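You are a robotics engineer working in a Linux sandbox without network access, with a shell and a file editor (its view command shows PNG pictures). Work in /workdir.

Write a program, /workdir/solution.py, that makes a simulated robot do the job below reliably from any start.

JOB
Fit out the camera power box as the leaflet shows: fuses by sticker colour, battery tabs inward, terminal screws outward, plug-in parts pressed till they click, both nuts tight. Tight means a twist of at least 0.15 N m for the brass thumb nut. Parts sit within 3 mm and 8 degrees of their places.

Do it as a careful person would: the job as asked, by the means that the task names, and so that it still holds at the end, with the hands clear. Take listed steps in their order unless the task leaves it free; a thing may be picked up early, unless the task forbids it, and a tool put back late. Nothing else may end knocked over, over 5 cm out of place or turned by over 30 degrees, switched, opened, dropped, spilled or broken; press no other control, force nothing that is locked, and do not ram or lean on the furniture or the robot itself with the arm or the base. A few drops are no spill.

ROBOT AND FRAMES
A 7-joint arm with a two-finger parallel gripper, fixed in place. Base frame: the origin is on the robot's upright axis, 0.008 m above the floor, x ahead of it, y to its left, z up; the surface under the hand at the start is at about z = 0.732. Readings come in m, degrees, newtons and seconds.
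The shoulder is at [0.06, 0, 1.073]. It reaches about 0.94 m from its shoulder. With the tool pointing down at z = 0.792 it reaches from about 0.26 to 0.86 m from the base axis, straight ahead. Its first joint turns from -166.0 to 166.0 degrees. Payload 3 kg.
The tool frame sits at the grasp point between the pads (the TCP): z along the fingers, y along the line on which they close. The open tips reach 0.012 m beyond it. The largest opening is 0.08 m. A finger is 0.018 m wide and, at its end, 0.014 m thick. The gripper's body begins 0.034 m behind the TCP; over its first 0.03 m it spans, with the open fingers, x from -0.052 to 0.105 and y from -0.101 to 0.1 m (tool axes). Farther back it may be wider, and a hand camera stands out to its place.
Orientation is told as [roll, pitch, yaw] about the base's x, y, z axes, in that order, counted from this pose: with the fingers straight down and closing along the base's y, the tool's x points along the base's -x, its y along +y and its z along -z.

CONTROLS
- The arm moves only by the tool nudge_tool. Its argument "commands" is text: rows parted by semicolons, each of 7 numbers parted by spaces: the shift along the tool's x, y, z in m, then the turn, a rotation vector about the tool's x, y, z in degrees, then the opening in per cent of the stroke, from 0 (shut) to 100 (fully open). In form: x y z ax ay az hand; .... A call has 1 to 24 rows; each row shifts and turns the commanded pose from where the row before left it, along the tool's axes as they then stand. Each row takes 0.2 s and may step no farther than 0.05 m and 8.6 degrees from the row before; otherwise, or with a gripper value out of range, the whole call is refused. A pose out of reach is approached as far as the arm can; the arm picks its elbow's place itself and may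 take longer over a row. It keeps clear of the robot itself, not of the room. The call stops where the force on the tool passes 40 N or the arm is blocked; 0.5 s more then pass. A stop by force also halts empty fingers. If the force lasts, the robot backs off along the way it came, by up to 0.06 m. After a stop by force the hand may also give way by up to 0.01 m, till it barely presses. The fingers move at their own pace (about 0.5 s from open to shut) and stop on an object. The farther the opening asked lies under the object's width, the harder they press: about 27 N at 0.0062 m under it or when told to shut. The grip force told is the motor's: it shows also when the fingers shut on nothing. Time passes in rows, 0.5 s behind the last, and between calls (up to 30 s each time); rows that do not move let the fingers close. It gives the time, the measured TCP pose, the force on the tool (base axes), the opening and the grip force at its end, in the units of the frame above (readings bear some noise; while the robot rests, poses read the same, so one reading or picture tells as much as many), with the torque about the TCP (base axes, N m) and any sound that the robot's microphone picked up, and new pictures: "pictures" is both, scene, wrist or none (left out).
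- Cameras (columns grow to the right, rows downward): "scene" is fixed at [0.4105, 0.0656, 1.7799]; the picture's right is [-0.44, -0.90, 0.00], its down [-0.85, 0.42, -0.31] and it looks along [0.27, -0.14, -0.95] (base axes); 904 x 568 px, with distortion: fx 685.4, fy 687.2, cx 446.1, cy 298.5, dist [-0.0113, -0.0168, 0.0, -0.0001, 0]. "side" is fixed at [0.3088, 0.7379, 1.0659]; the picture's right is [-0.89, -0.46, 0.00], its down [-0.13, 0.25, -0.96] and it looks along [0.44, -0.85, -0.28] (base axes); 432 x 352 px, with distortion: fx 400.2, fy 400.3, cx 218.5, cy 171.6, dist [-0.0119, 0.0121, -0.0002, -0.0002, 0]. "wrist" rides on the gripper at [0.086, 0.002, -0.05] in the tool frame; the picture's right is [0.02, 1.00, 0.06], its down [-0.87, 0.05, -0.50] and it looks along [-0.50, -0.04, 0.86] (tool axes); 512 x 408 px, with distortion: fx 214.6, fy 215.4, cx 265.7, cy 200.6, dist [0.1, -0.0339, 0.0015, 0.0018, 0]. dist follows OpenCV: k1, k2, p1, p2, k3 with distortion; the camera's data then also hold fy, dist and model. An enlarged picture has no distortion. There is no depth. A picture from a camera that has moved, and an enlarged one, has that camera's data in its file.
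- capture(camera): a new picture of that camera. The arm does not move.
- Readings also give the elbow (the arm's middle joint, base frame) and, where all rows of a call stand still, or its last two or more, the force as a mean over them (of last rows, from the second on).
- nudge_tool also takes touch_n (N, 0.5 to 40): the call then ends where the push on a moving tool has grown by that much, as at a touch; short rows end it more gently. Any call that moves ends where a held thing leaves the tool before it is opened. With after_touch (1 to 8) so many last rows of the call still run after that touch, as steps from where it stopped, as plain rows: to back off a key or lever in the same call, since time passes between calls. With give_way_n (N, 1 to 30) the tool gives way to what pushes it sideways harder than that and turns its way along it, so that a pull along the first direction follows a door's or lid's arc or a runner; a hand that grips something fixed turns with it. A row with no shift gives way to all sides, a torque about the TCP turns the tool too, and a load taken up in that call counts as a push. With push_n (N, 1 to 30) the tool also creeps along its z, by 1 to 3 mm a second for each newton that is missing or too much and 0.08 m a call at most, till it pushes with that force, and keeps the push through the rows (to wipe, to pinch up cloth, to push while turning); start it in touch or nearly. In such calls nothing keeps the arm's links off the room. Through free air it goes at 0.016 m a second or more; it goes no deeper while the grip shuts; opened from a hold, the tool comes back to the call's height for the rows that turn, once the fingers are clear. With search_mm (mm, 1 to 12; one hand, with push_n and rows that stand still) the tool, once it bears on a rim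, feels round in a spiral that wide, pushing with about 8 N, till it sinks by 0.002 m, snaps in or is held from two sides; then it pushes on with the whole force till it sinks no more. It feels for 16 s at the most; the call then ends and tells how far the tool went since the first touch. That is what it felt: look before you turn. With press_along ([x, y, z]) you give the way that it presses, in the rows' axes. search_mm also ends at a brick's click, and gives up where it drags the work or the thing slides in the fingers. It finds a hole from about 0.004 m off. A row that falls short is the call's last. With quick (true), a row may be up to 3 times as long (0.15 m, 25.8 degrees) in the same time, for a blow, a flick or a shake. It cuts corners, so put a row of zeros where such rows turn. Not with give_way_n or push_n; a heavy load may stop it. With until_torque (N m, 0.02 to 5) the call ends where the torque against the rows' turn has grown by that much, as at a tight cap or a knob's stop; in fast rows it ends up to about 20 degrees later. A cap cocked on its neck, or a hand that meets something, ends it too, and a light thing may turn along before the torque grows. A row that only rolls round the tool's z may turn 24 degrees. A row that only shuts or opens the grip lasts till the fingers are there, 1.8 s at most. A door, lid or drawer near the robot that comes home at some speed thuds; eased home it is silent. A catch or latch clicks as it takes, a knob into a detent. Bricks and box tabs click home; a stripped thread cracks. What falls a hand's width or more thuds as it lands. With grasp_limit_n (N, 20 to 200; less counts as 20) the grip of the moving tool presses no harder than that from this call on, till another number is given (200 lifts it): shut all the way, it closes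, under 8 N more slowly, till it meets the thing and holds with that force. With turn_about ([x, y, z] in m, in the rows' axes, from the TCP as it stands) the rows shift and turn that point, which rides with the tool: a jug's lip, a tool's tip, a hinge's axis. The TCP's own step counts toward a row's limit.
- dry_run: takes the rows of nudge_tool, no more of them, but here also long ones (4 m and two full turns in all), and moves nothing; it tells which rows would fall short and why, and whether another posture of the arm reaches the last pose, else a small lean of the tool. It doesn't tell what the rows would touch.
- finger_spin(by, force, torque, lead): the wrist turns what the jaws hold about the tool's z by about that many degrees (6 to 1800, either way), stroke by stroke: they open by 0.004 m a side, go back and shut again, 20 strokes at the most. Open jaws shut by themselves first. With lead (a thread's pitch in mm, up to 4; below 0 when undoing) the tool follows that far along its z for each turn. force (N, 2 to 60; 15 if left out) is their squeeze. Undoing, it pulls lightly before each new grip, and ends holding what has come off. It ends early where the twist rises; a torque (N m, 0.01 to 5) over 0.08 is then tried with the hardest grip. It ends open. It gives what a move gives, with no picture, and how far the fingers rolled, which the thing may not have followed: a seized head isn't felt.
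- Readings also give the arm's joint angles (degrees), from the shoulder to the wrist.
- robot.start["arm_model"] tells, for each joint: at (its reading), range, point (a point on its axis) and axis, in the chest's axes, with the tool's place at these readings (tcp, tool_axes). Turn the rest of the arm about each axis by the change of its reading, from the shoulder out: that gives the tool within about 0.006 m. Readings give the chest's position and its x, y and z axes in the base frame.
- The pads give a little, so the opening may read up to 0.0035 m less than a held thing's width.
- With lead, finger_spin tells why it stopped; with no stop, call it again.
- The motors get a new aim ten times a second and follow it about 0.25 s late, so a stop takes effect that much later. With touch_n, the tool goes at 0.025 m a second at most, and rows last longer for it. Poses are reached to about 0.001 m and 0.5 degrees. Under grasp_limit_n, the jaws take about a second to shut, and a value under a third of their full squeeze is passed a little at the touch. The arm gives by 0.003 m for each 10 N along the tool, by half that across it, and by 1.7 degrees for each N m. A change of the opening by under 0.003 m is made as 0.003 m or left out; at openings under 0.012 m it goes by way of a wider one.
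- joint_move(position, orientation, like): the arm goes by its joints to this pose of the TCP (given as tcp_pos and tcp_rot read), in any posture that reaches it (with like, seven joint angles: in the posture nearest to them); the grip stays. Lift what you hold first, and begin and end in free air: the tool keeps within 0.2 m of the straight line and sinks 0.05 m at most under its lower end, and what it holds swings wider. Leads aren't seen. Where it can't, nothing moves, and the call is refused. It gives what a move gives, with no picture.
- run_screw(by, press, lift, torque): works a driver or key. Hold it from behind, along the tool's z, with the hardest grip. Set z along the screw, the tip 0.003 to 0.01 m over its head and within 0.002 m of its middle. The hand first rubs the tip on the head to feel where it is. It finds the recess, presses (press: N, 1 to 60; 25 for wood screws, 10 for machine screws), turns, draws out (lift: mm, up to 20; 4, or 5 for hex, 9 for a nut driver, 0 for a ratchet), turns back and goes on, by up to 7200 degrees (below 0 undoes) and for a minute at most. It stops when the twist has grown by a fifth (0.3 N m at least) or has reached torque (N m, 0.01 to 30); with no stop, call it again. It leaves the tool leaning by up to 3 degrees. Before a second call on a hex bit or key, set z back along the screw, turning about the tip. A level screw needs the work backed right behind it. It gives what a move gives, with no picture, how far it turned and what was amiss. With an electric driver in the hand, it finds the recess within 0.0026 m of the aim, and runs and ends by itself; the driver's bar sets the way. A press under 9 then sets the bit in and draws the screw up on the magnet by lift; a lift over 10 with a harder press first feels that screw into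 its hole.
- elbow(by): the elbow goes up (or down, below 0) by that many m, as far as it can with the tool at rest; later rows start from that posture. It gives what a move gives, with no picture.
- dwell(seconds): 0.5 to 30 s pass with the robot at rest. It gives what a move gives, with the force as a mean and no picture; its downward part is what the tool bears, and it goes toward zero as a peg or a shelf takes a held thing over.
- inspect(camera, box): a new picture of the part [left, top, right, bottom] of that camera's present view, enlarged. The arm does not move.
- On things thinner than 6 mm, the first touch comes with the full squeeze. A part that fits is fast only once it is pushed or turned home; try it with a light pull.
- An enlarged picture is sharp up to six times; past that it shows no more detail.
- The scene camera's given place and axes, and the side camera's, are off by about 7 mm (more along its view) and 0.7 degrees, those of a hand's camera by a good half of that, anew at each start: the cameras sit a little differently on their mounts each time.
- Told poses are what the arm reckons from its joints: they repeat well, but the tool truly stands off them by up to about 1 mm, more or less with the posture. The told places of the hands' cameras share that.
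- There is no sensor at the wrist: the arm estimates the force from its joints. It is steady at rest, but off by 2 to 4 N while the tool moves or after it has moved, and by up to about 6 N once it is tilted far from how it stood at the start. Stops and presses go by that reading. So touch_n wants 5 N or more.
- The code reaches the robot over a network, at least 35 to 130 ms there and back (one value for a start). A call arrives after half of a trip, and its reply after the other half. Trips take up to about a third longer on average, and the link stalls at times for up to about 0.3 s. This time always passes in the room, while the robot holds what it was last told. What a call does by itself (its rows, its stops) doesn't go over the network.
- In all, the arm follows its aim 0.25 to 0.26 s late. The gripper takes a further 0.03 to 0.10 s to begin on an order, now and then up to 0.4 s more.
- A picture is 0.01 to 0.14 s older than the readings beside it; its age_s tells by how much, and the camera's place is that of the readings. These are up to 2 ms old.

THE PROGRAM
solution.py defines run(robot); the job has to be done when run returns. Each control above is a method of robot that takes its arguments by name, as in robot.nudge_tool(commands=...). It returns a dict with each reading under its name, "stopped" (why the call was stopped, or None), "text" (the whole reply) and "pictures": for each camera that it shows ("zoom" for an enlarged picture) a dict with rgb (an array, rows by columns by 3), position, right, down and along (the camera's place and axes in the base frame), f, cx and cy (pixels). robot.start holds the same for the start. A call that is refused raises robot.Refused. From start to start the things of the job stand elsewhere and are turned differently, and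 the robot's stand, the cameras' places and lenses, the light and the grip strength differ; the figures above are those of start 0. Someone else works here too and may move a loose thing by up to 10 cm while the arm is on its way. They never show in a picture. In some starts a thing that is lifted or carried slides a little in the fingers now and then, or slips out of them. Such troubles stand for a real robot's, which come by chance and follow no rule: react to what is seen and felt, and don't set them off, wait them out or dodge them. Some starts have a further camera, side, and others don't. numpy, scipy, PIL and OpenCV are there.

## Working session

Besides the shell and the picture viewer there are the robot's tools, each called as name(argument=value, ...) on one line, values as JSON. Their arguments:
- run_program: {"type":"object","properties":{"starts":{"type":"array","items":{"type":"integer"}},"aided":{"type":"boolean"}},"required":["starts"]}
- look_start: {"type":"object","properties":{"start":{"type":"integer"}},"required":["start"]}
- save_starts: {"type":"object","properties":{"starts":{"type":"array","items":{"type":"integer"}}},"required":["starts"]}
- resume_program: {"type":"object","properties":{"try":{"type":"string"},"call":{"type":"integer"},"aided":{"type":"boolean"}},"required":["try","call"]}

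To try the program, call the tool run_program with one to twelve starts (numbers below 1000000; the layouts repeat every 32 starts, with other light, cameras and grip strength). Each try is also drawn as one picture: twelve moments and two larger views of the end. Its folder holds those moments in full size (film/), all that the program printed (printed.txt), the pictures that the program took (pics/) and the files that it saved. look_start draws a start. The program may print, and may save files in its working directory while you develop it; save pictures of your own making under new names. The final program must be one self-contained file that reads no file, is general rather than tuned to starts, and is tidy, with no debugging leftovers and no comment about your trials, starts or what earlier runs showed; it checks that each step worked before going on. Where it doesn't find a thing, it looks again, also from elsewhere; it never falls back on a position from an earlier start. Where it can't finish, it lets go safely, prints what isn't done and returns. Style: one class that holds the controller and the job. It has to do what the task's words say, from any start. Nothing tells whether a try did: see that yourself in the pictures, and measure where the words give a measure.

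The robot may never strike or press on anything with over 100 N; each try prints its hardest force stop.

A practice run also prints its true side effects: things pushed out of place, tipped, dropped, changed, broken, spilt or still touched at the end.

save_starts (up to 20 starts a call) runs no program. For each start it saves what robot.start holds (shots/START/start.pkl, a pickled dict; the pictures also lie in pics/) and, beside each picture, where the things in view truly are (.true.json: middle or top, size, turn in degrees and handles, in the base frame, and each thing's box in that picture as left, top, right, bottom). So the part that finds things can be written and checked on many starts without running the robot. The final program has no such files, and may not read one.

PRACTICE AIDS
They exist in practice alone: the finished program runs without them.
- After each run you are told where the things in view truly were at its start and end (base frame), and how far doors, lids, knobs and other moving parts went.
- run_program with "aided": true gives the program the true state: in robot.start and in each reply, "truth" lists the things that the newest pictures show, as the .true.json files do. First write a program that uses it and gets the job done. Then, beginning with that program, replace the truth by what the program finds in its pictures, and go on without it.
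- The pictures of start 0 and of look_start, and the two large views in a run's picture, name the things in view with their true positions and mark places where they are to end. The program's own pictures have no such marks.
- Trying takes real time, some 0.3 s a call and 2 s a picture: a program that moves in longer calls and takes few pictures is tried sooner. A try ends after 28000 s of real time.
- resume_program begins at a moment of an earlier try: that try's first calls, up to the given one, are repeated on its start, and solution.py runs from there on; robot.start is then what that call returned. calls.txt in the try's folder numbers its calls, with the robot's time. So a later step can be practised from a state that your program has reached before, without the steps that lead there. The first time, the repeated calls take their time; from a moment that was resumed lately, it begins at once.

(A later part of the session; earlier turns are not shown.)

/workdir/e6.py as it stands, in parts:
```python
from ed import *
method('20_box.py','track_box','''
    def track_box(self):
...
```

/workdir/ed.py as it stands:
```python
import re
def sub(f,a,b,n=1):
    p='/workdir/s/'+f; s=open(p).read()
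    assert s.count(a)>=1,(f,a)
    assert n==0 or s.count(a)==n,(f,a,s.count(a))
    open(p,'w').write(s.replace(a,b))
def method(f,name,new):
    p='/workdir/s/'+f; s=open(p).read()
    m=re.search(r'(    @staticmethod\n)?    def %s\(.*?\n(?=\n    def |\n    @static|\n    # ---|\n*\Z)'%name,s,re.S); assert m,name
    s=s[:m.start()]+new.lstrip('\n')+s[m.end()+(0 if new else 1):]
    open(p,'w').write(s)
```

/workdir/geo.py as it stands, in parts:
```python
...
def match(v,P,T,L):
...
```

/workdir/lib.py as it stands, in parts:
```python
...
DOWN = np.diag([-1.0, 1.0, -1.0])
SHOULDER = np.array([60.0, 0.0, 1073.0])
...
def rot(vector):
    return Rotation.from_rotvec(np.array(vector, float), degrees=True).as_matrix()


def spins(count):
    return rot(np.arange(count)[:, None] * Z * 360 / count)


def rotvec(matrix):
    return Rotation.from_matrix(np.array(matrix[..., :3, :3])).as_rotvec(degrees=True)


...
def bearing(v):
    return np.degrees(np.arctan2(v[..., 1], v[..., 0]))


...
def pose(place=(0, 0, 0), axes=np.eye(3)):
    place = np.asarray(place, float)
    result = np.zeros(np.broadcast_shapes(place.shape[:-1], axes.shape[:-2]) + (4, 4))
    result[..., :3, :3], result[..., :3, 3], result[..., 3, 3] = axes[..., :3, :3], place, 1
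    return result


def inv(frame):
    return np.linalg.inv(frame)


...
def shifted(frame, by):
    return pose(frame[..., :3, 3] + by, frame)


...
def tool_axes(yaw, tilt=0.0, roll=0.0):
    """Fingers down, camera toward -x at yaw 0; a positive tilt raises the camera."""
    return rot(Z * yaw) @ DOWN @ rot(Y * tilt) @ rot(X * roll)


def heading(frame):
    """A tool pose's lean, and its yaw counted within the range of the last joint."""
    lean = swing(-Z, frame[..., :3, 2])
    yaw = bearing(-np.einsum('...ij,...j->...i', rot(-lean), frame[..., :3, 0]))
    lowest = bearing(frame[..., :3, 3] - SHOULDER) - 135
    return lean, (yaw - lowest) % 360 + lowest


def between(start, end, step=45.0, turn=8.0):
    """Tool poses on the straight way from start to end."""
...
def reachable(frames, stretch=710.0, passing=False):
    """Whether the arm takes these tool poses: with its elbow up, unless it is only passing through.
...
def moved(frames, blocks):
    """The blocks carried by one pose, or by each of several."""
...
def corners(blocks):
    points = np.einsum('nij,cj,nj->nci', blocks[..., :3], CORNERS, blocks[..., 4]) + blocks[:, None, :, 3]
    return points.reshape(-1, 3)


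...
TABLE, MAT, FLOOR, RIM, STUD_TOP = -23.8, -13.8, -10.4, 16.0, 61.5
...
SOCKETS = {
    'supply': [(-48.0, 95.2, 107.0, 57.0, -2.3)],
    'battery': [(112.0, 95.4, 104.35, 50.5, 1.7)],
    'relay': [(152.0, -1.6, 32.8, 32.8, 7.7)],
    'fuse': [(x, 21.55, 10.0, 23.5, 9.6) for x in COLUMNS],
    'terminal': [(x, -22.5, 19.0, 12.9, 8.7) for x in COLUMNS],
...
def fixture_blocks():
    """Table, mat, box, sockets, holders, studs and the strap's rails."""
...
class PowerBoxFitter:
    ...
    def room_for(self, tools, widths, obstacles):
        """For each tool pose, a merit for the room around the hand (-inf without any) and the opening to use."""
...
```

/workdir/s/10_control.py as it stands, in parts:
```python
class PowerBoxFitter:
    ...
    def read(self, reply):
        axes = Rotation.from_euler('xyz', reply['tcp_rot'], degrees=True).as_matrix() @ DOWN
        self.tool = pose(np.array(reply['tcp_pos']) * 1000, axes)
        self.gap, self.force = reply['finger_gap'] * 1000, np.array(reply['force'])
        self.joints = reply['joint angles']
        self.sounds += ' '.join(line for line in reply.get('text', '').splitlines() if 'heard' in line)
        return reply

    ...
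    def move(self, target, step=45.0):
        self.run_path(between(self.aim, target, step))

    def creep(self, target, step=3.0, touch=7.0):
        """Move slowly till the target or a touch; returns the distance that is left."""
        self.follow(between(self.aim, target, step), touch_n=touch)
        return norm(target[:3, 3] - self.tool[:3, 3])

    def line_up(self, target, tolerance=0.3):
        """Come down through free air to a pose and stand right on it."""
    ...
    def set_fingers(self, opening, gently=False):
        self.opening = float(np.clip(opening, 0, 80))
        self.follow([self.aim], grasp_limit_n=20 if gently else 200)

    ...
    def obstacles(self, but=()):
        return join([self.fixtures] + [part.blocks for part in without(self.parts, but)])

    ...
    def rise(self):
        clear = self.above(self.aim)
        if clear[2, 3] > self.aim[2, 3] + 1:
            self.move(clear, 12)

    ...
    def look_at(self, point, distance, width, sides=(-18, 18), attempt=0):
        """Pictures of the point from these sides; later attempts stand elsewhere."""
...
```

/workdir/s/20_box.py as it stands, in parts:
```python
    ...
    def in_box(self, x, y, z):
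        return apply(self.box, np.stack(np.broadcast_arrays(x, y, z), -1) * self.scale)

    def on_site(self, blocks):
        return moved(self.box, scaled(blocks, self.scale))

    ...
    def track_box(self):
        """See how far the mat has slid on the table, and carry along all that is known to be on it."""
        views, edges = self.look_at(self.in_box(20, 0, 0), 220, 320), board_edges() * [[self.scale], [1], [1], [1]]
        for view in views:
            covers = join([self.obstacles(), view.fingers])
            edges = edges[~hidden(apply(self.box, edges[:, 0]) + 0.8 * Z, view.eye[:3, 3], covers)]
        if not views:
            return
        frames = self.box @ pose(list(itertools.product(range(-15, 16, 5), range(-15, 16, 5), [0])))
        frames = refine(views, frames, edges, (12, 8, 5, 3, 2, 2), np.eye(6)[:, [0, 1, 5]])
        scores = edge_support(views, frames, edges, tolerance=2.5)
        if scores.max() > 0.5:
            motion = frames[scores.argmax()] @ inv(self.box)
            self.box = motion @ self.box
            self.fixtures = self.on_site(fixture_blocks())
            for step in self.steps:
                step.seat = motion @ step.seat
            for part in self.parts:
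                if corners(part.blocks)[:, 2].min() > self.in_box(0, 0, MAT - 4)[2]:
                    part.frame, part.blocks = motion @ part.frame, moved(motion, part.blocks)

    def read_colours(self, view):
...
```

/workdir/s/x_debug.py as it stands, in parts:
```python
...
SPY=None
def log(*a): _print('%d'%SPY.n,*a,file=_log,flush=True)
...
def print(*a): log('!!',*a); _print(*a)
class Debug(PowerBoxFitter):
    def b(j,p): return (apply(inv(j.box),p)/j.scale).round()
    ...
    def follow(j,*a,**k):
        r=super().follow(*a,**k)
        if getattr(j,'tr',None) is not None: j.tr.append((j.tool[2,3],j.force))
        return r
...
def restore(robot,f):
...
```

View /workdir/runs/037_start21/film.png

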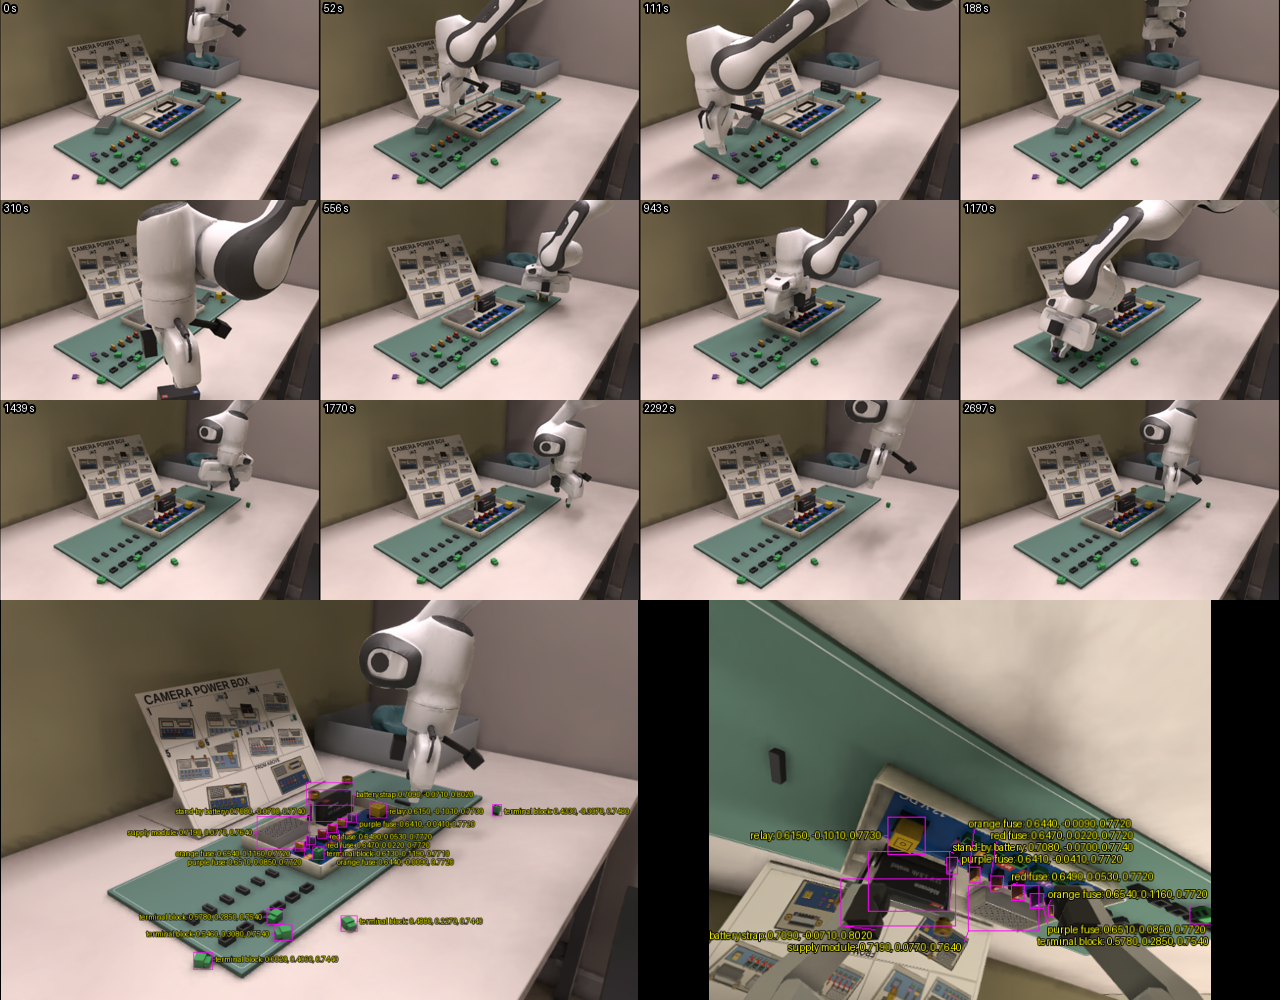

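View /workdir/runs/037_start16/film.png

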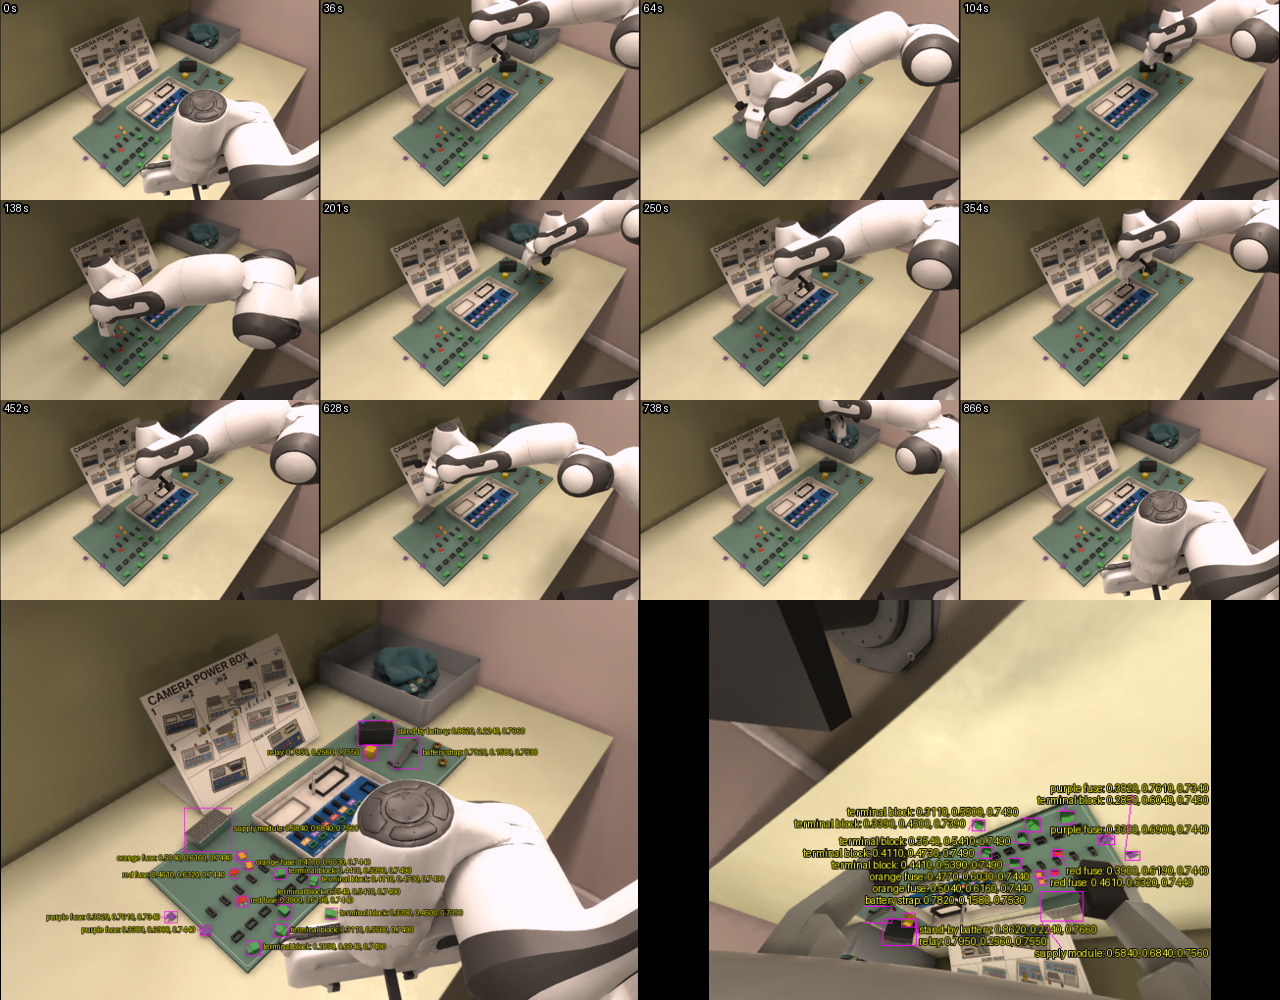

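```bash
cd /workdir && ls runs/037_start16/*state.pkl | head -2; ls runs/037_start19/*state.pkl | tr '\n' ' '; echo; ls runs/037_start21/*state.pkl | sed -n 10,15p; grep -v BOX runs/037_start21/log.txt | sed -n '/^5[89][0-9] /,/^624 /p' | cut -c1-140 | tail -9; grep -B6 -A12 '!! Try' runs/037_start17/log.txt | grep -v BOX | cut -c1-140; grep -B4 -A3 'round the red' runs/037_start20/log.txt | cut -c1-140
```

```text
runs/037_start16/0142_state.pkl
runs/037_start16/0178_state.pkl
runs/037_start19/0136_state.pkl runs/037_start19/0178_state.pkl runs/037_start19/0206_state.pkl runs/037_start19/0244_state.pkl runs/037_start19/0283_state.pkl runs/037_start19/0325_state.pkl runs/037_start19/0351_state.pkl runs/037_start19/0380_state.pkl runs/037_start19/0423_state.pkl runs/037_start19/0450_state.pkl runs/037_start19/0477_state.pkl runs/037_start19/0498_state.pkl runs/037_start19/0521_state.pkl runs/037_start19/0542_state.pkl runs/037_start19/0571_state.pkl runs/037_start19/0594_state.pkl runs/037_start19/0621_state.pkl runs/037_start19/0644_state.pkl runs/037_start19/0667_state.pkl runs/037_start19/0688_state.pkl runs/037_start19/0713_state.pkl runs/037_start19/0734_state.pkl runs/037_start19/0763_state.pkl runs/037_start19/0785_state.pkl 
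runs/037_start21/0410_state.pkl
runs/037_start21/0435_state.pkl
runs/037_start21/0484_state.pkl
runs/037_start21/0551_state.pkl
runs/037_start21/0593_state.pkl
runs/037_start21/0649_state.pkl
587     >> stopped in row 4: it sank and bears again, or is held from two sides; the commanded pose is now the measured one
587   plug_in True True calls 7 [ 0.4 -0.  -0.2] [1.7 1.9 1. ]
593   study [-85. -23.  16.] terminal 0.82 up [0.0, -0.0, 1.0] moved [-0.3 -0.1  0.3] 0
593   DONE terminal [ 0.1 -0.1  0.2] 0.2
601   study [-284.  -17.   -7.] terminal 0.90 up [-0.0, 1.0, 0.0] moved [ 0.5 -0.6  0. ] 0
601 MOVE terminal [-284.  -18.   -7.] table t0/r0>t0/r-0 cx o8,8 [ 390. -180.  -16.] t=1291
614   study [ 391. -179.  -17.] terminal 0.93 up [0.0, 1.0, -0.0] moved [0.1 0.1 0.1] 0
614 MOVE terminal [ 391. -179.  -17.] table t-36/r-0>t54/r-0 cx o9,9 [ 390. -180.   -8.] t=1315
624     >> out of reach, approached as far as the arm can: row 11 (row 11: joint 5, 6, 7 at its end (1 is at the shoulder); short by 0.006 m
188   study [346. 101.  12.] battery 0.72 up [0.0, 0.0, 1.0] moved [-0.3  0.1  0.2] 0
188 MOVE battery [346. 101.  12.] seat t-0/r0>t0/r0 cy o8,8 [112.  95.  15.] t=272
200   feel_in True calls 7 [ 0.1 -0.   0.5] [ 0.6 -1.2 -0.1]
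206   study [112.  95.  16.] battery 0.70 up [-0.0, -0.0, 1.0] moved [ 0.2 -0.2 -0.1] 0
206   DONE battery [ 0.2 -0.2  0.4] 0.0
210 !! Trying again: no way was found to take the strap
214 search
220   study [ 47. 260.  -8.] strap 0.00 
224   study [-109.  -53.   -7.] strap 0.00 
228   study [-39. -53.  -7.] strap 0.00 
240   study [331.   9.  -7.] strap 0.72 up [-0.0, 0.0, -1.0]
242 search end, missing []
250   study [330.   9.  -3.] strap 0.73 up [-0.0, 0.0, -1.0] moved [-0.3 -0.1 -0.1] 0
250 MOVE strap [330.   9.  -3.] seat t-0/r0>t-0/r0 cy o8,8 [112.  95.  45.] t=366
260   feel_in True calls 4 [ 0.1  0.2 -0.2] [ 2.  -0.3  2.4]
266   study [112.  96.  45.] strap 0.75 up [0.0, 0.0, -1.0] moved [0.  0.  0.2] 0
330   BOX [0.36, -0.03] 0.0 0.86
334   study [-217.    4.  -10.] red fuse 0.78 up [0.0, -1.0, -0.0] moved [ 0.  -0.1 -2.2] 1
334 MOVE red fuse [-217.    3.  -12.] table t-0/r0>t0/r-0 cx o8,8 [ 330. -180.  -21.] t=892
341   gap 26.7 for 18.6 short [ 0.3 -1.6 -0.4] [-3.   1.5  3.1]
341 !! Trying again: the fingers did not get round the red fuse
346   BOX [-0.17, 0.04] -0.0 0.86
346 search
358 search end, missing []
```

```bash
cd /workdir && cat > e7.py <<'EOF'
from ed import *
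sub('20_box.py','''            motion = frames[scores.argmax()] @ inv(self.box)
            self.box = motion @ self.box
            self.fixtures = self.on_site(fixture_blocks())
            for step in self.steps:
                step.seat = motion @ step.seat
            for part in self.parts:
                if corners(part.blocks)[:, 2].min() > self.in_box(0, 0, MAT - 4)[2]:
                    part.frame, part.blocks = motion @ part.frame, moved(motion, part.blocks)
''','''            self.note_slide(frames[scores.argmax()] @ inv(self.box))

    def on_mat(self, part):
        return corners(part.blocks)[:, 2].min() > self.in_box(0, 0, MAT - 4)[2]

    def note_slide(self, motion):
        """Carry the box and all that is known to be on the mat along with the mat."""
        self.box = motion @ self.box
        self.fixtures = self.on_site(fixture_blocks())
        for step in self.steps:
            step.seat = motion @ step.seat
        for part in filter(self.on_mat, self.parts):
            part.frame, part.blocks = motion @ part.frame, moved(motion, part.blocks)
''')
sub('20_box.py','"""See how far the mat has slid on the table, and carry along all that is known to be on it."""','"""See where the box stands now, since its mat slides on the table."""')
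EOF
python e7.py
cat > s/x_t.py <<'EOF'
def run(robot):
    j=restore(robot,'/workdir/runs/037_start16/0142_state.pkl')
    def slide(shift):
        wall=j.in_box(40,-55,RIM+1)
        tools=pose(wall,j.box[:3,:3]@spins(2)@DOWN); log(reachable(tools),heading(tools)[1])
        tool=tools[reachable(tools)][0]
        j.rise(); j.opening=12.
        j.line_up(shifted(tool,15*Z)); log('left',j.creep(tool))
        j.set_fingers(0); log('gap',j.gap,j.force)
        start=j.tool
        for k in range(4):
            j.move(shifted(j.aim,shift/4),4); log((j.tool-start)[:3,3]@j.box[:3,:3],j.force@j.box[:3,:3],j.gap)
        j.set_fingers(12); j.note_slide(pose((j.tool-start)[:3,3]*(1,1,0))); j.rise(); j.opening=80.
        j.track_box()
    try:
        slide(-60*j.box[:3,1])
    except Exception: log(traceback.format_exc())
EOF
./mk s/x_t.py
```

```text
1777 solution.py
```

resume_program(try="037_start16", call=142)

```text
start 16: the program ran to its end; ended at 262 s after 18 calls; force stops 0; side effects: none; picture: runs/038_start16/film.png
truly, at the start (base frame, m): stand-by battery middle [0.862, 0.224, 0.766], turned 83.0 degrees; battery strap middle [0.782, 0.158, 0.753], turned 140.0 degrees; orange fuse middle [0.477, 0.603, 0.744], turned 103.0 degrees; terminal block middle [0.311, 0.55, 0.749], turned 146.0 degrees; purple fuse middle [0.338, 0.69, 0.744], turned -14.0 degrees; terminal block middle [0.411, 0.473, 0.749], turned 62.0 degrees; red fuse middle [0.39, 0.619, 0.744], turned -165.0 degrees; terminal block middle [0.285, 0.604, 0.749], turned 18.0 degrees; red fuse middle [0.461, 0.632, 0.744], turned -168.0 degrees; terminal block middle [0.354, 0.541, 0.749], turned -51.0 degrees; orange fuse middle [0.504, 0.616, 0.744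], turned 116.0 degrees; terminal block middle [0.441, 0.539, 0.749], turned 3.0 degrees; purple fuse middle [0.382, 0.761, 0.734], turned -48.0 degrees; terminal block middle [0.339, 0.45, 0.739], turned 161.0 degrees; relay middle [0.795, 0.256, 0.755], turned 51.0 degrees; supply module middle [0.584, 0.684, 0.756], turned 135.0 degrees
truly, at the end (base frame, m): stand-by battery middle [0.862, 0.224, 0.766], turned 83.0 degrees; battery strap middle [0.782, 0.158, 0.753], turned 140.0 degrees; orange fuse middle [0.477, 0.603, 0.744], turned 103.0 degrees; terminal block middle [0.311, 0.55, 0.749], turned 146.0 degrees; purple fuse middle [0.338, 0.69, 0.744], turned -14.0 degrees; terminal block middle [0.411, 0.473, 0.749], turned 62.0 degrees; red fuse middle [0.39, 0.619, 0.744], turned -165.0 degrees; terminal block middle [0.285, 0.604, 0.749], turned 18.0 degrees; red fuse middle [0.461, 0.632, 0.744], turned -168.0 degrees; terminal block middle [0.354, 0.541, 0.749], turned -51.0 degrees; orange fuse middle [0.504, 0.616, 0.744], turned 116.0 degrees; terminal block middle [0.441, 0.539, 0.749], turned 3.0 degrees; purple fuse middle [0.382, 0.761, 0.734], turned -48.0 degrees; terminal block middle [0.339, 0.45, 0.739], turned 161.0 degrees; relay middle [0.795, 0.256, 0.755], turned 51.0 degrees; supply module middle [0.584, 0.684, 0.756], turned 135.0 degrees
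```

```bash
cd /workdir && cat runs/038_start16/log.txt | cut -c1-170
```

```text
142 [ True  True] [-50.7 129.3]
147 left 0.5649340733050516
148 gap 2.7 [-0.8  1.   1.1]
149 [ -0.2 -11.3   0.2] [-1.3  9.7 -0.9] 2.7
150 [ -0.3 -26.4   0.7] [-1.7 12.1 -0.1] 2.7
151 [ -0.3 -41.    1.5] [-0.3 12.5 -0.6] 2.7
152 [ -0.4 -55.8   1.9] [-0.8 14.2 -0.8] 2.7
160   BOX [0.07, 0.05] 0.09 0.79
```

```bash
cd /workdir && cat > s/x_t.py <<'EOF'
def run(robot):
    j=restore(robot,'/workdir/runs/037_start16/0142_state.pkl')
    def tr():
        log('  truth',[(t['name'][:6],(np.array(t['centre'][:2])*1000).round().tolist(),t['yaw']) for t in SPY.truth if t['name'] in('supply module','stand-by battery','relay')])
    def slide(x,y,shift,n):
        p=j.in_box(x,y,MAT)+15*Z
        tool=pose(p,tool_axes(bearing(p-SHOULDER)))
        j.rise(); j.opening=1.
        j.line_up(tool,.5)
        j.follow([j.aim]*4,push_n=n); log('pressed',j.force@j.box[:3,:3])
        start=j.tool
        j.follow(between(j.aim,shifted(j.aim,shift),3),push_n=n); log((j.tool-start)[:3,3]@j.box[:3,:3],j.force@j.box[:3,:3],j.gap)
        j.aim=j.tool.copy(); j.move(shifted(j.aim,15*Z),4); j.opening=80.
        j.track_box(); tr()
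    try:
        for n in (10,18,26): slide(-140,-100,-15*j.box[:3,1],n)
        for n in (18,26): slide(260,-90,-15*j.box[:3,1],n)
    except Exception: log(traceback.format_exc())
EOF
./mk s/x_t.py
```

```text
1778 solution.py
```

resume_program(try="037_start16", call=142, aided=true)

```text
start 16: the program ran to its end; ended at 264 s after 16 calls; force stops 2, the hardest at 40 N; side effects: power board is still touched; picture: runs/039_start16/film.png
truly, at the start (base frame, m): stand-by battery middle [0.862, 0.224, 0.766], turned 83.0 degrees; battery strap middle [0.782, 0.158, 0.753], turned 140.0 degrees; orange fuse middle [0.477, 0.603, 0.744], turned 103.0 degrees; terminal block middle [0.311, 0.55, 0.749], turned 146.0 degrees; purple fuse middle [0.338, 0.69, 0.744], turned -14.0 degrees; terminal block middle [0.411, 0.473, 0.749], turned 62.0 degrees; red fuse middle [0.39, 0.619, 0.744], turned -165.0 degrees; terminal block middle [0.285, 0.604, 0.749], turned 18.0 degrees; red fuse middle [0.461, 0.632, 0.744], turned -168.0 degrees; terminal block middle [0.354, 0.541, 0.749], turned -51.0 degrees; orange fuse middle [0.504, 0.616, 0.744], turned 116.0 degrees; terminal block middle [0.441, 0.539, 0.749], turned 3.0 degrees; purple fuse middle [0.382, 0.761, 0.734], turned -48.0 degrees; terminal block middle [0.339, 0.45, 0.739], turned 161.0 degrees; relay middle [0.795, 0.256, 0.755], turned 51.0 degrees; supply module middle [0.584, 0.684, 0.756], turned 135.0 degrees
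truly, at the end (base frame, m): stand-by battery middle [0.862, 0.224, 0.766], turned 83.0 degrees; battery strap middle [0.782, 0.158, 0.753], turned 140.0 degrees; orange fuse middle [0.477, 0.603, 0.744], turned 103.0 degrees; terminal block middle [0.311, 0.55, 0.749], turned 146.0 degrees; purple fuse middle [0.338, 0.69, 0.744], turned -14.0 degrees; terminal block middle [0.411, 0.473, 0.749], turned 62.0 degrees; red fuse middle [0.39, 0.619, 0.744], turned -165.0 degrees; terminal block middle [0.285, 0.604, 0.749], turned 18.0 degrees; red fuse middle [0.461, 0.632, 0.744], turned -168.0 degrees; terminal block middle [0.354, 0.541, 0.749], turned -51.0 degrees; orange fuse middle [0.504, 0.616, 0.744], turned 116.0 degrees; terminal block middle [0.441, 0.539, 0.749], turned 3.0 degrees; purple fuse middle [0.382, 0.761, 0.734], turned -48.0 degrees; terminal block middle [0.339, 0.45, 0.739], turned 161.0 degrees; relay middle [0.795, 0.256, 0.755], turned 51.0 degrees; supply module middle [0.584, 0.684, 0.756], turned 135.0 degrees
```

```bash
cd /workdir && cat runs/039_start16/log.txt | cut -c1-170
```

```text
147 pressed [-0.8 -3.8  9.2]
148 [-0.1 -9.5  0.3] [-1.8  8.7 12.3] 0.0
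153   BOX [0.05, 0.04] -0.02 0.79
153   truth [('stand-', [862.0, 224.0], 83.0), ('relay', [795.0, 256.0], 51.0), ('supply', [584.0, 684.0], 135.0)]
156     >> stopped in row 2: the force on the tool passed its limit at 40 N (the readings are from after the stop); the commanded pose is now the measured one
156 pressed [-0.7 -0.4 -0.6]
157 [-0.6 -5.7 -0.2] [-2.  15.2 18.2] 0.0
158     >> stopped in row 2: the force on the tool passed its limit at 40 N (the readings are from after the stop); the commanded pose is now the measured one
158 Traceback (most recent call last):
  File "solution.py", line 1776, in run
    for n in (10,18,26): slide(-140,-100,-15*j.box[:3,1],n)
                         ~~~~~^^^^^^^^^^^^^^^^^^^^^^^^^^^^^
  File "solution.py", line 1773, in slide
    j.aim=j.tool.copy(); j.move(shifted(j.aim,15*Z),4); j.opening=80.
                         ~~~~~~^^^^^^^^^^^^^^^^^^^^^^^
  File "solution.py", line 588, in move
    self.run_path(between(self.aim, target, step))
    ~~~~~~~~~~~~~^^^^^^^^^^^^^^^^^^^^^^^^^^^^^^^^^
  File "solution.py", line 584, in run_path
    raise RuntimeError(f'a move was {stopped}')
RuntimeError: a move was stopped in row 2: the force on the tool passed its limit at 40 N (the readings are from after the stop); the commanded pose is now the measured o
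```

```bash
cd /workdir && ls runs/038_start16/film runs/038_start16/pics | head -30; python -c "
from PIL import Image
im=Image.open('runs/038_start16/film.png'); im.crop((0,600,1280,1000)).save('t.png')"
```

```text
runs/038_start16/film:
00_0s.png
01_18s.png
02_36s.png
03_51s.png
04_71s.png
05_92s.png
06_111s.png
07_138s.png
08_164s.png
09_190s.png
10_225s.png
11_262s.png

runs/038_start16/pics:
171_zoom.json
171_zoom.png
189_zoom.json
189_zoom.png
191_zoom.json
191_zoom.png
```

View /workdir/t.png

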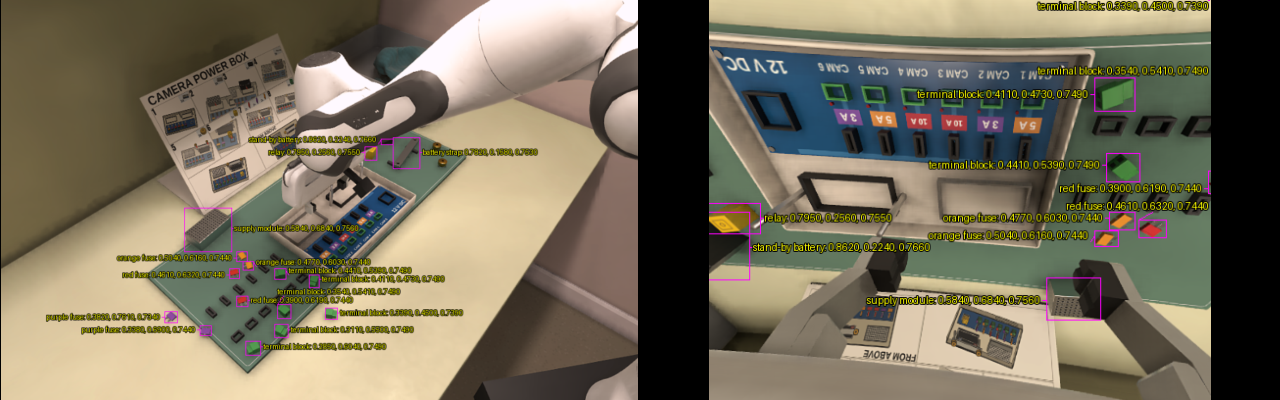

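```bash
cd /workdir && cat > s/x_t.py <<'EOF'
def run(robot):
    j=restore(robot,'/workdir/runs/037_start16/0142_state.pkl')
    def tr():
        log('  truth',[(t['name'][:6],j.b(np.array(t['centre'])*1000),t['yaw']) for t in SPY.truth if t['name'] in('supply module','stand-by battery','relay')])
    def slide(handles,shift):
        tools=np.array([pose(j.in_box(x,y,MAT)+13.5*Z,j.box[:3,:3]@rot(Z*a)@DOWN) for x,y,w,d in handles for a in (0,90,180,270)])
        widths=np.array([(d,w)[k%2]*j.scale for x,y,w,d in handles for k in range(4)])
        room,op=j.room_for(tools,widths,j.obstacles()); room[~reachable(tools)]=-np.inf; log(room)
        i=room.argmax(); tool=tools[i]; log(j.b(tool[:3,3]),widths[i])
        j.rise(); j.opening=op[i]
        j.line_up(shifted(tool,12*Z)); log('left',j.creep(tool))
        j.set_fingers(0); log('gap',j.gap,j.force)
        start=j.tool
        for k in range(4):
            r=j.follow(between(j.aim,shifted(j.aim,shift/4),3)); log((j.tool-start)[:3,3]@j.box[:3,:3],rotvec(inv(start)@j.tool),j.force@j.box[:3,:3],j.gap)
            if r: break
        j.set_fingers(op[i]); j.rise(); j.opening=80.
        j.look_at(j.in_box(20,0,0),320,900,(0,)); tr()
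    try:
        j.look_at(j.in_box(20,0,0),320,900,(0,)); tr()
        slide([h[:4] for h in SOCKETS['terminal holder'][1:5]],-40*j.box[:3,1])
        slide([(x,y,9,46) for x in (286,376) for y in (-14,28)],-30*j.box[:3,1])
    except Exception: log(traceback.format_exc())
EOF
./mk s/x_t.py
```

```text
1783 solution.py
```

resume_program(try="037_start16", call=142, aided=true)

```text
start 16: the program ran to its end; ended at 284 s after 33 calls; force stops 0; side effects: none; picture: runs/040_start16/film.png
truly, at the start (base frame, m): stand-by battery middle [0.862, 0.224, 0.766], turned 83.0 degrees; battery strap middle [0.782, 0.158, 0.753], turned 140.0 degrees; orange fuse middle [0.477, 0.603, 0.744], turned 103.0 degrees; terminal block middle [0.311, 0.55, 0.749], turned 146.0 degrees; purple fuse middle [0.338, 0.69, 0.744], turned -14.0 degrees; terminal block middle [0.411, 0.473, 0.749], turned 62.0 degrees; red fuse middle [0.39, 0.619, 0.744], turned -165.0 degrees; terminal block middle [0.285, 0.604, 0.749], turned 18.0 degrees; red fuse middle [0.461, 0.632, 0.744], turned -168.0 degrees; terminal block middle [0.354, 0.541, 0.749], turned -51.0 degrees; orange fuse middle [0.504, 0.616, 0.744], turned 116.0 degrees; terminal block middle [0.441, 0.539, 0.749], turned 3.0 degrees; purple fuse middle [0.382, 0.761, 0.734], turned -48.0 degrees; terminal block middle [0.339, 0.45, 0.739], turned 161.0 degrees; relay middle [0.795, 0.256, 0.755], turned 51.0 degrees; supply module middle [0.584, 0.684, 0.756], turned 135.0 degrees
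truly, at the end (base frame, m): stand-by battery middle [0.836, 0.205, 0.766], turned 84.0 degrees; battery strap middle [0.757, 0.138, 0.753], turned 140.0 degrees; orange fuse middle [0.446, 0.579, 0.744], turned 103.0 degrees; terminal block middle [0.281, 0.525, 0.749], turned 146.0 degrees; purple fuse middle [0.307, 0.665, 0.744], turned -14.0 degrees; terminal block middle [0.382, 0.448, 0.749], turned 63.0 degrees; red fuse middle [0.36, 0.594, 0.744], turned -164.0 degrees; terminal block middle [0.254, 0.579, 0.749], turned 19.0 degrees; red fuse middle [0.43, 0.608, 0.744], turned -168.0 degrees; terminal block middle [0.324, 0.515, 0.749], turned -50.0 degrees; orange fuse middle [0.473, 0.593, 0.744], turned 117.0 degrees; terminal block middle [0.411, 0.515, 0.749], turned 3.0 degrees; purple fuse middle [0.382, 0.761, 0.734], turned -48.0 degrees; terminal block middle [0.323, 0.44, 0.739], turned 155.0 degrees; relay middle [0.769, 0.236, 0.755], turned 52.0 degrees; supply module middle [0.552, 0.661, 0.756], turned 135.0 degrees
```

```bash
cd /workdir && cat runs/040_start16/log.txt | cut -c1-190
```

```text
146   truth [('stand-', array([346., 116.,  12.]), 83.0), ('relay', array([276.,  83.,   0.]), 51.0), ('supply', array([-209.,  195.,    1.]), 135.0)]
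146 [ 0.6 -inf  0.6 -inf -inf -inf -inf -inf -inf -inf  0.6 -inf -inf -inf  0.6 -inf]
146 [-197.  -56.    0.] 14.959163348011696
149 left 0.3751013948099926
150 gap 14.8 [-1.  -0.3 -0.5]
151 [ 1.3 -6.2  0. ] [-0.2 -0.1 -0.3] [0.4 9.6 0.3] 14.8
152 [  2.2 -12.9   0.1] [-0.4 -0.1 -0.7] [ 1.1 22.  -0.4] 14.8
153 [  3.5 -25.1   0.1] [-0.4 -0.3 -1.3] [ 5.6 11.2 -0.6] 14.8
154 [  4.3 -31.5  -0.1] [-0.4 -0.3 -1.1] [ 6.  22.8 -1.4] 15.2
160   truth [('stand-', array([342., 109.,  12.]), 86.0), ('relay', array([274.,  73.,   0.]), 54.0), ('supply', array([-216.,  162.,    1.]), 137.0)]
160 [-inf -inf -inf -inf -inf  0.6 -inf -inf -inf  0.6 -inf -inf -inf -inf -inf -inf]
160 [286.  28.   0.] 8.630286546929826
166 left 0.499647222938189
167 gap 0.0 [-1.4  0.6  0.7]
168 [-0.1 -2.2  0.5] [ 0.1 -0.7 -0.3] [ 3.9 17.1 -5. ] 0.0
169 [-0.3 -8.6  0.9] [ 0.2 -0.8 -0.3] [ 3.7 19.8 -5. ] 0.0
170 [ -0.8 -14.9   1.1] [ 0.2 -0.9 -0.3] [ 4.9 23.  -5.5] 0.0
171 [ -1.2 -25.4   1.5] [ 0.1 -0.6 -0.2] [ 1.3 13.9 -2.5] 0.0
175   truth [('stand-', array([344.,  83.,  12.]), 84.0), ('relay', array([275.,  49.,   0.]), 52.0), ('supply', array([-212.,  154.,    1.]), 135.0)]
```

```bash
cd /workdir && python - <<'EOF'
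import glob,re
for f in sorted(glob.glob('runs/0*_start*/log.txt')):
    n=f.split('/')[1]
    if int(n[:3]) not in (19,20,21,24,25,35,36,37): continue
    L=[l for l in open(f).read().split('\n')]
    for i,l in enumerate(L):
        m=re.match(r'(\d+) MOVE (supply|battery|strap) (\[.*?\]) table\* (\S+)',l)
        if m:
            r=next(x for x in L[i+1:] if '!!' in x or 'study' in x)
            print(n[4:],m[2],m[3],m[4],'|',r[r.find('moved'):] if 'study' in r else r[20:70])
EOF
cat g8.py | head -50
```

```text
start1 supply [-274.  156.   -0.] t-34/r-8>t-32/r0 | moved [-4.9 -2.3 -5.9] 3
start10 supply [-239.  157.   -0.] t28/r0>t28/r0 | moved [ 1.   1.4 -0.2] 2
start13 supply [-232.  150.   -0.] t-0/r8>t-0/r0 | moved [-0.1  0.6 -2.8] 0
start14 battery [325. 124.  12.] t-34/r-8>t-32/r-0 | moved [-9.2 -1.9 -7.4] 4
start2 supply [-257.  174.   -0.] t-34/r-8>t-32/r-0 | moved [-3.2 -1.  -6.4] 5
start3 battery [283. 102.  11.] t-0/r-8>t0/r-0 | moved [-1.6 -5.7 -1.2] 0
start5 battery [327.  97.  11.] t14/r0>t14/r-0 | moved [-4.7  0.8 -0.7] 4
start34 supply [-257.  174.    0.] t-34/r-8>t-32/r0 | moved [-5.8 -1.1 -4.9] 2
start35 battery [284. 101.  11.] t0/r-8>t-0/r0 | moved [ 3.9 -4.1 -2.5] 0
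start37 battery [327.  98.  11.] t-26/r-0>t-26/r0 |  the fingers did not get round the battery
start35 battery [284. 101.  11.] t-0/r-9>t0/r-0 | moved [ 4.6 -4.2 -1.6] 0
start37 battery [327.  97.  11.] t-26/r0>t-26/r0 | moved [ 1.  -1.9 -1.3] 0
start41 battery [361. 119.  11.] t28/r-0>t28/r-0 | moved [-2.2  1.3 -1.2] 0
start42 supply [-240.  157.   -0.] t28/r0>t28/r0 | moved [-0.3 -0.7 -0.1] 0
start45 supply [-232.  149.   -0.] t-0/r-8>t0/r-0 | moved [ 0.  -0.7 -1. ] 0
start33 supply [-274.  156.    0.] t-34/r-8>t-32/r-0 | moved [-0.6 -1.9 -4.4] 2
start19 supply [-205.  149.   -0.] t-14/r-8>t-12/r-0 |  the supply slipped out of the fingers
start19 battery [315.  89.  11.] t-26/r0>t-26/r0 |  the fingers did not get round the battery
start19 battery [368. 118.  11.] t-34/r-25>t-26/r0 |  the battery slipped out of the fingers
start19 battery [374. 119.  11.] t-34/r-13>t-31/r0 | moved [ -0.5  -5.2 -13.8] 0
start21 battery [372. 124.  11.] t-0/r13>t-0/r0 | moved [-2.3 -3.3 -3.9] 1
from dev import *
F=pickle.load(open('fits.pkl','rb'))
def sim(j,verbose=False):
    out=[]
    def carry(p,m,step=None):
        out.append('%s %s%s'%(p.kind.name,'' if step else 'PARK ',describe(j,p,m))); j.forget(p)
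        if m.goal=='seat': step.done=True; q=j.note(p.kind,step.seat); q.fitted=True; return q
        fr=m.place
        if m.goal=='table':
            fr=levelled(fr)
        q=j.note(p.kind,fr); q.set_out=p.set_out+1 if step and m.goal!='drag' else 0; return q
    j.carry_out=carry; j.look_again=lambda p:p; j.search=lambda *a,**k:None; j.check_seat=lambda s,p:p
    k=0; bad=[]
    for g in j.list_steps():
        steps=j.steps[k:k+len(g)]; k+=len(g); fails=0
        for i in range(30):
            if not any(p.kind is s.kind and not s.done for p in j.loose_parts() for s in steps) or fails>1: break
            try: j.advance(steps)
            except RuntimeError as e: fails+=1; out.append('!! %s'%e)
        for s in steps:
            if not s.done:
                c=[p for p in j.loose_parts() if p.kind is s.kind]
                if c: bad.append((s.kind.name,(apply(inv(j.box),c[0].frame[:3,3])/j.scale).round())); j.forget(c[0])
                s.done=True; j.note(s.kind,s.seat).fitted=True
    if verbose: print('\n'.join(out))
    return len(out),sum('PARK' in o for o in out),sum('*' in o for o in out),[o for o in out if 'drag' in o],bad
def setup(D):
    j=fulljob(D)
    for x in F:
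        if x['n']==D['n'] and x['sc']>.5 and all(norm(p.frame[:3,3]-x['T'][:3,3])>3 for p in j.parts): j.note(j.kinds[x['k'].name],x['T'])
    return j
if __name__=='__main__':
  for D in data():
    if len(sys.argv)>1 and str(D['n']) not in sys.argv[1:]: continue
    j=setup(D); t=time.time()
    print('== start',D['n'],'shoulder',(apply(inv(j.box),SHOULDER)).round(),sim(j,len(sys.argv)>1),'%.0fs'%(time.time()-t))
```

```bash
cd /workdir && grep -n "on_site\|self.box\b\|fixture_blocks" s/[0-9]*.py | cut -c1-170; sed -n 66,72p s/05_kit.py
```

```text
s/05_kit.py:132:def fixture_blocks():
s/10_control.py:13:        self.box, self.scale = None, 0.97
s/10_control.py:95:        if self.box is not None:
s/20_box.py:4:        return apply(self.box, np.stack(np.broadcast_arrays(x, y, z), -1) * self.scale)
s/20_box.py:6:    def on_site(self, blocks):
s/20_box.py:7:        return moved(self.box, scaled(blocks, self.scale))
s/20_box.py:52:                    self.box = pose(np.mean(ends, 0), rot(Z * bearing(ends[1] - ends[0])))
s/20_box.py:59:            self.box, self.scale = pose(values[:3], rot(Z * values[3])), values[4] / 100
s/20_box.py:67:        guess = np.r_[self.box[:3, 3], bearing(self.box[:3, 0]), self.scale * 100,
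s/20_box.py:70:        self.fixtures, self.keep_out = self.on_site(fixture_blocks()), self.on_site(keep_out_blocks())
s/20_box.py:75:        for sticker in self.stickers_in(view, self.box[2, 3]):
s/20_box.py:89:            point, axes = self.in_box(20, 0, 0), tool_axes(bearing(self.box[:3, 3] - SHOULDER) + yaw, tilt, roll)
s/20_box.py:100:                match = match_edges(view, self.box[None], edges * [[self.scale], [1], [1], [1]])
s/20_box.py:115:            edges = edges[~hidden(apply(self.box, edges[:, 0]) + 0.8 * Z, view.eye[:3, 3], covers)]
s/20_box.py:118:        frames = self.box @ pose(list(itertools.product(range(-15, 16, 5), range(-15, 16, 5), [0])))
s/20_box.py:122:            self.note_slide(frames[scores.argmax()] @ inv(self.box))
s/20_box.py:129:        self.box = motion @ self.box
s/20_box.py:130:        self.fixtures = self.on_site(fixture_blocks())
s/40_search.py:26:        x, y, z = apply(inv(self.box), points).T / self.scale
s/40_search.py:43:        mat, box = (silhouette(view, self.on_site(b)) for b in (block(*MAT_AREA, MAT, MAT), block(*BOX_AREA, MAT, RIM)))
s/40_search.py:62:            mask = self.unexplained(view, colour, 2, [self.on_site(join(printed.get(colour, [])))])
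s/40_search.py:63:            for blob in blobs(view, mask, self.box[2, 3] - 8) if kinds else ():
s/50_plan.py:112:        return [(self.box @ pose(np.array([x, y, rim]) * self.scale, rot(Z * yaw) @ rot(X * lean)) @ foot, -0.02 * abs(lean))
s/80_job.py:6:            seat = self.box @ pose(np.array([x, y, bottom]) * self.scale - Z * kind.hull[:, 2].min(), rot(Z * yaw))
TRIALS = ((0, 0), (0, 1.2), (0, -1.2), (1.2, 0), (-1.2, 0), (1, 1), (-1, -1), (1, -1), (-1, 1), (0, 2.4), (0, -2.4))
NUT_TORQUE = 0.2

GRIP = np.dtype([('tool', float, (4, 4)), ('hold', float, (4, 4)), ('width', float), ('opening', float),
                 ('lever', float), ('merit', float)])
FLIPS = rot([(0, 0, 0), (0, 0, 180), (180, 0, 0), (0, 180, 0)])
CUBE_TURNS = Rotation.create_group('O').as_matrix()
```

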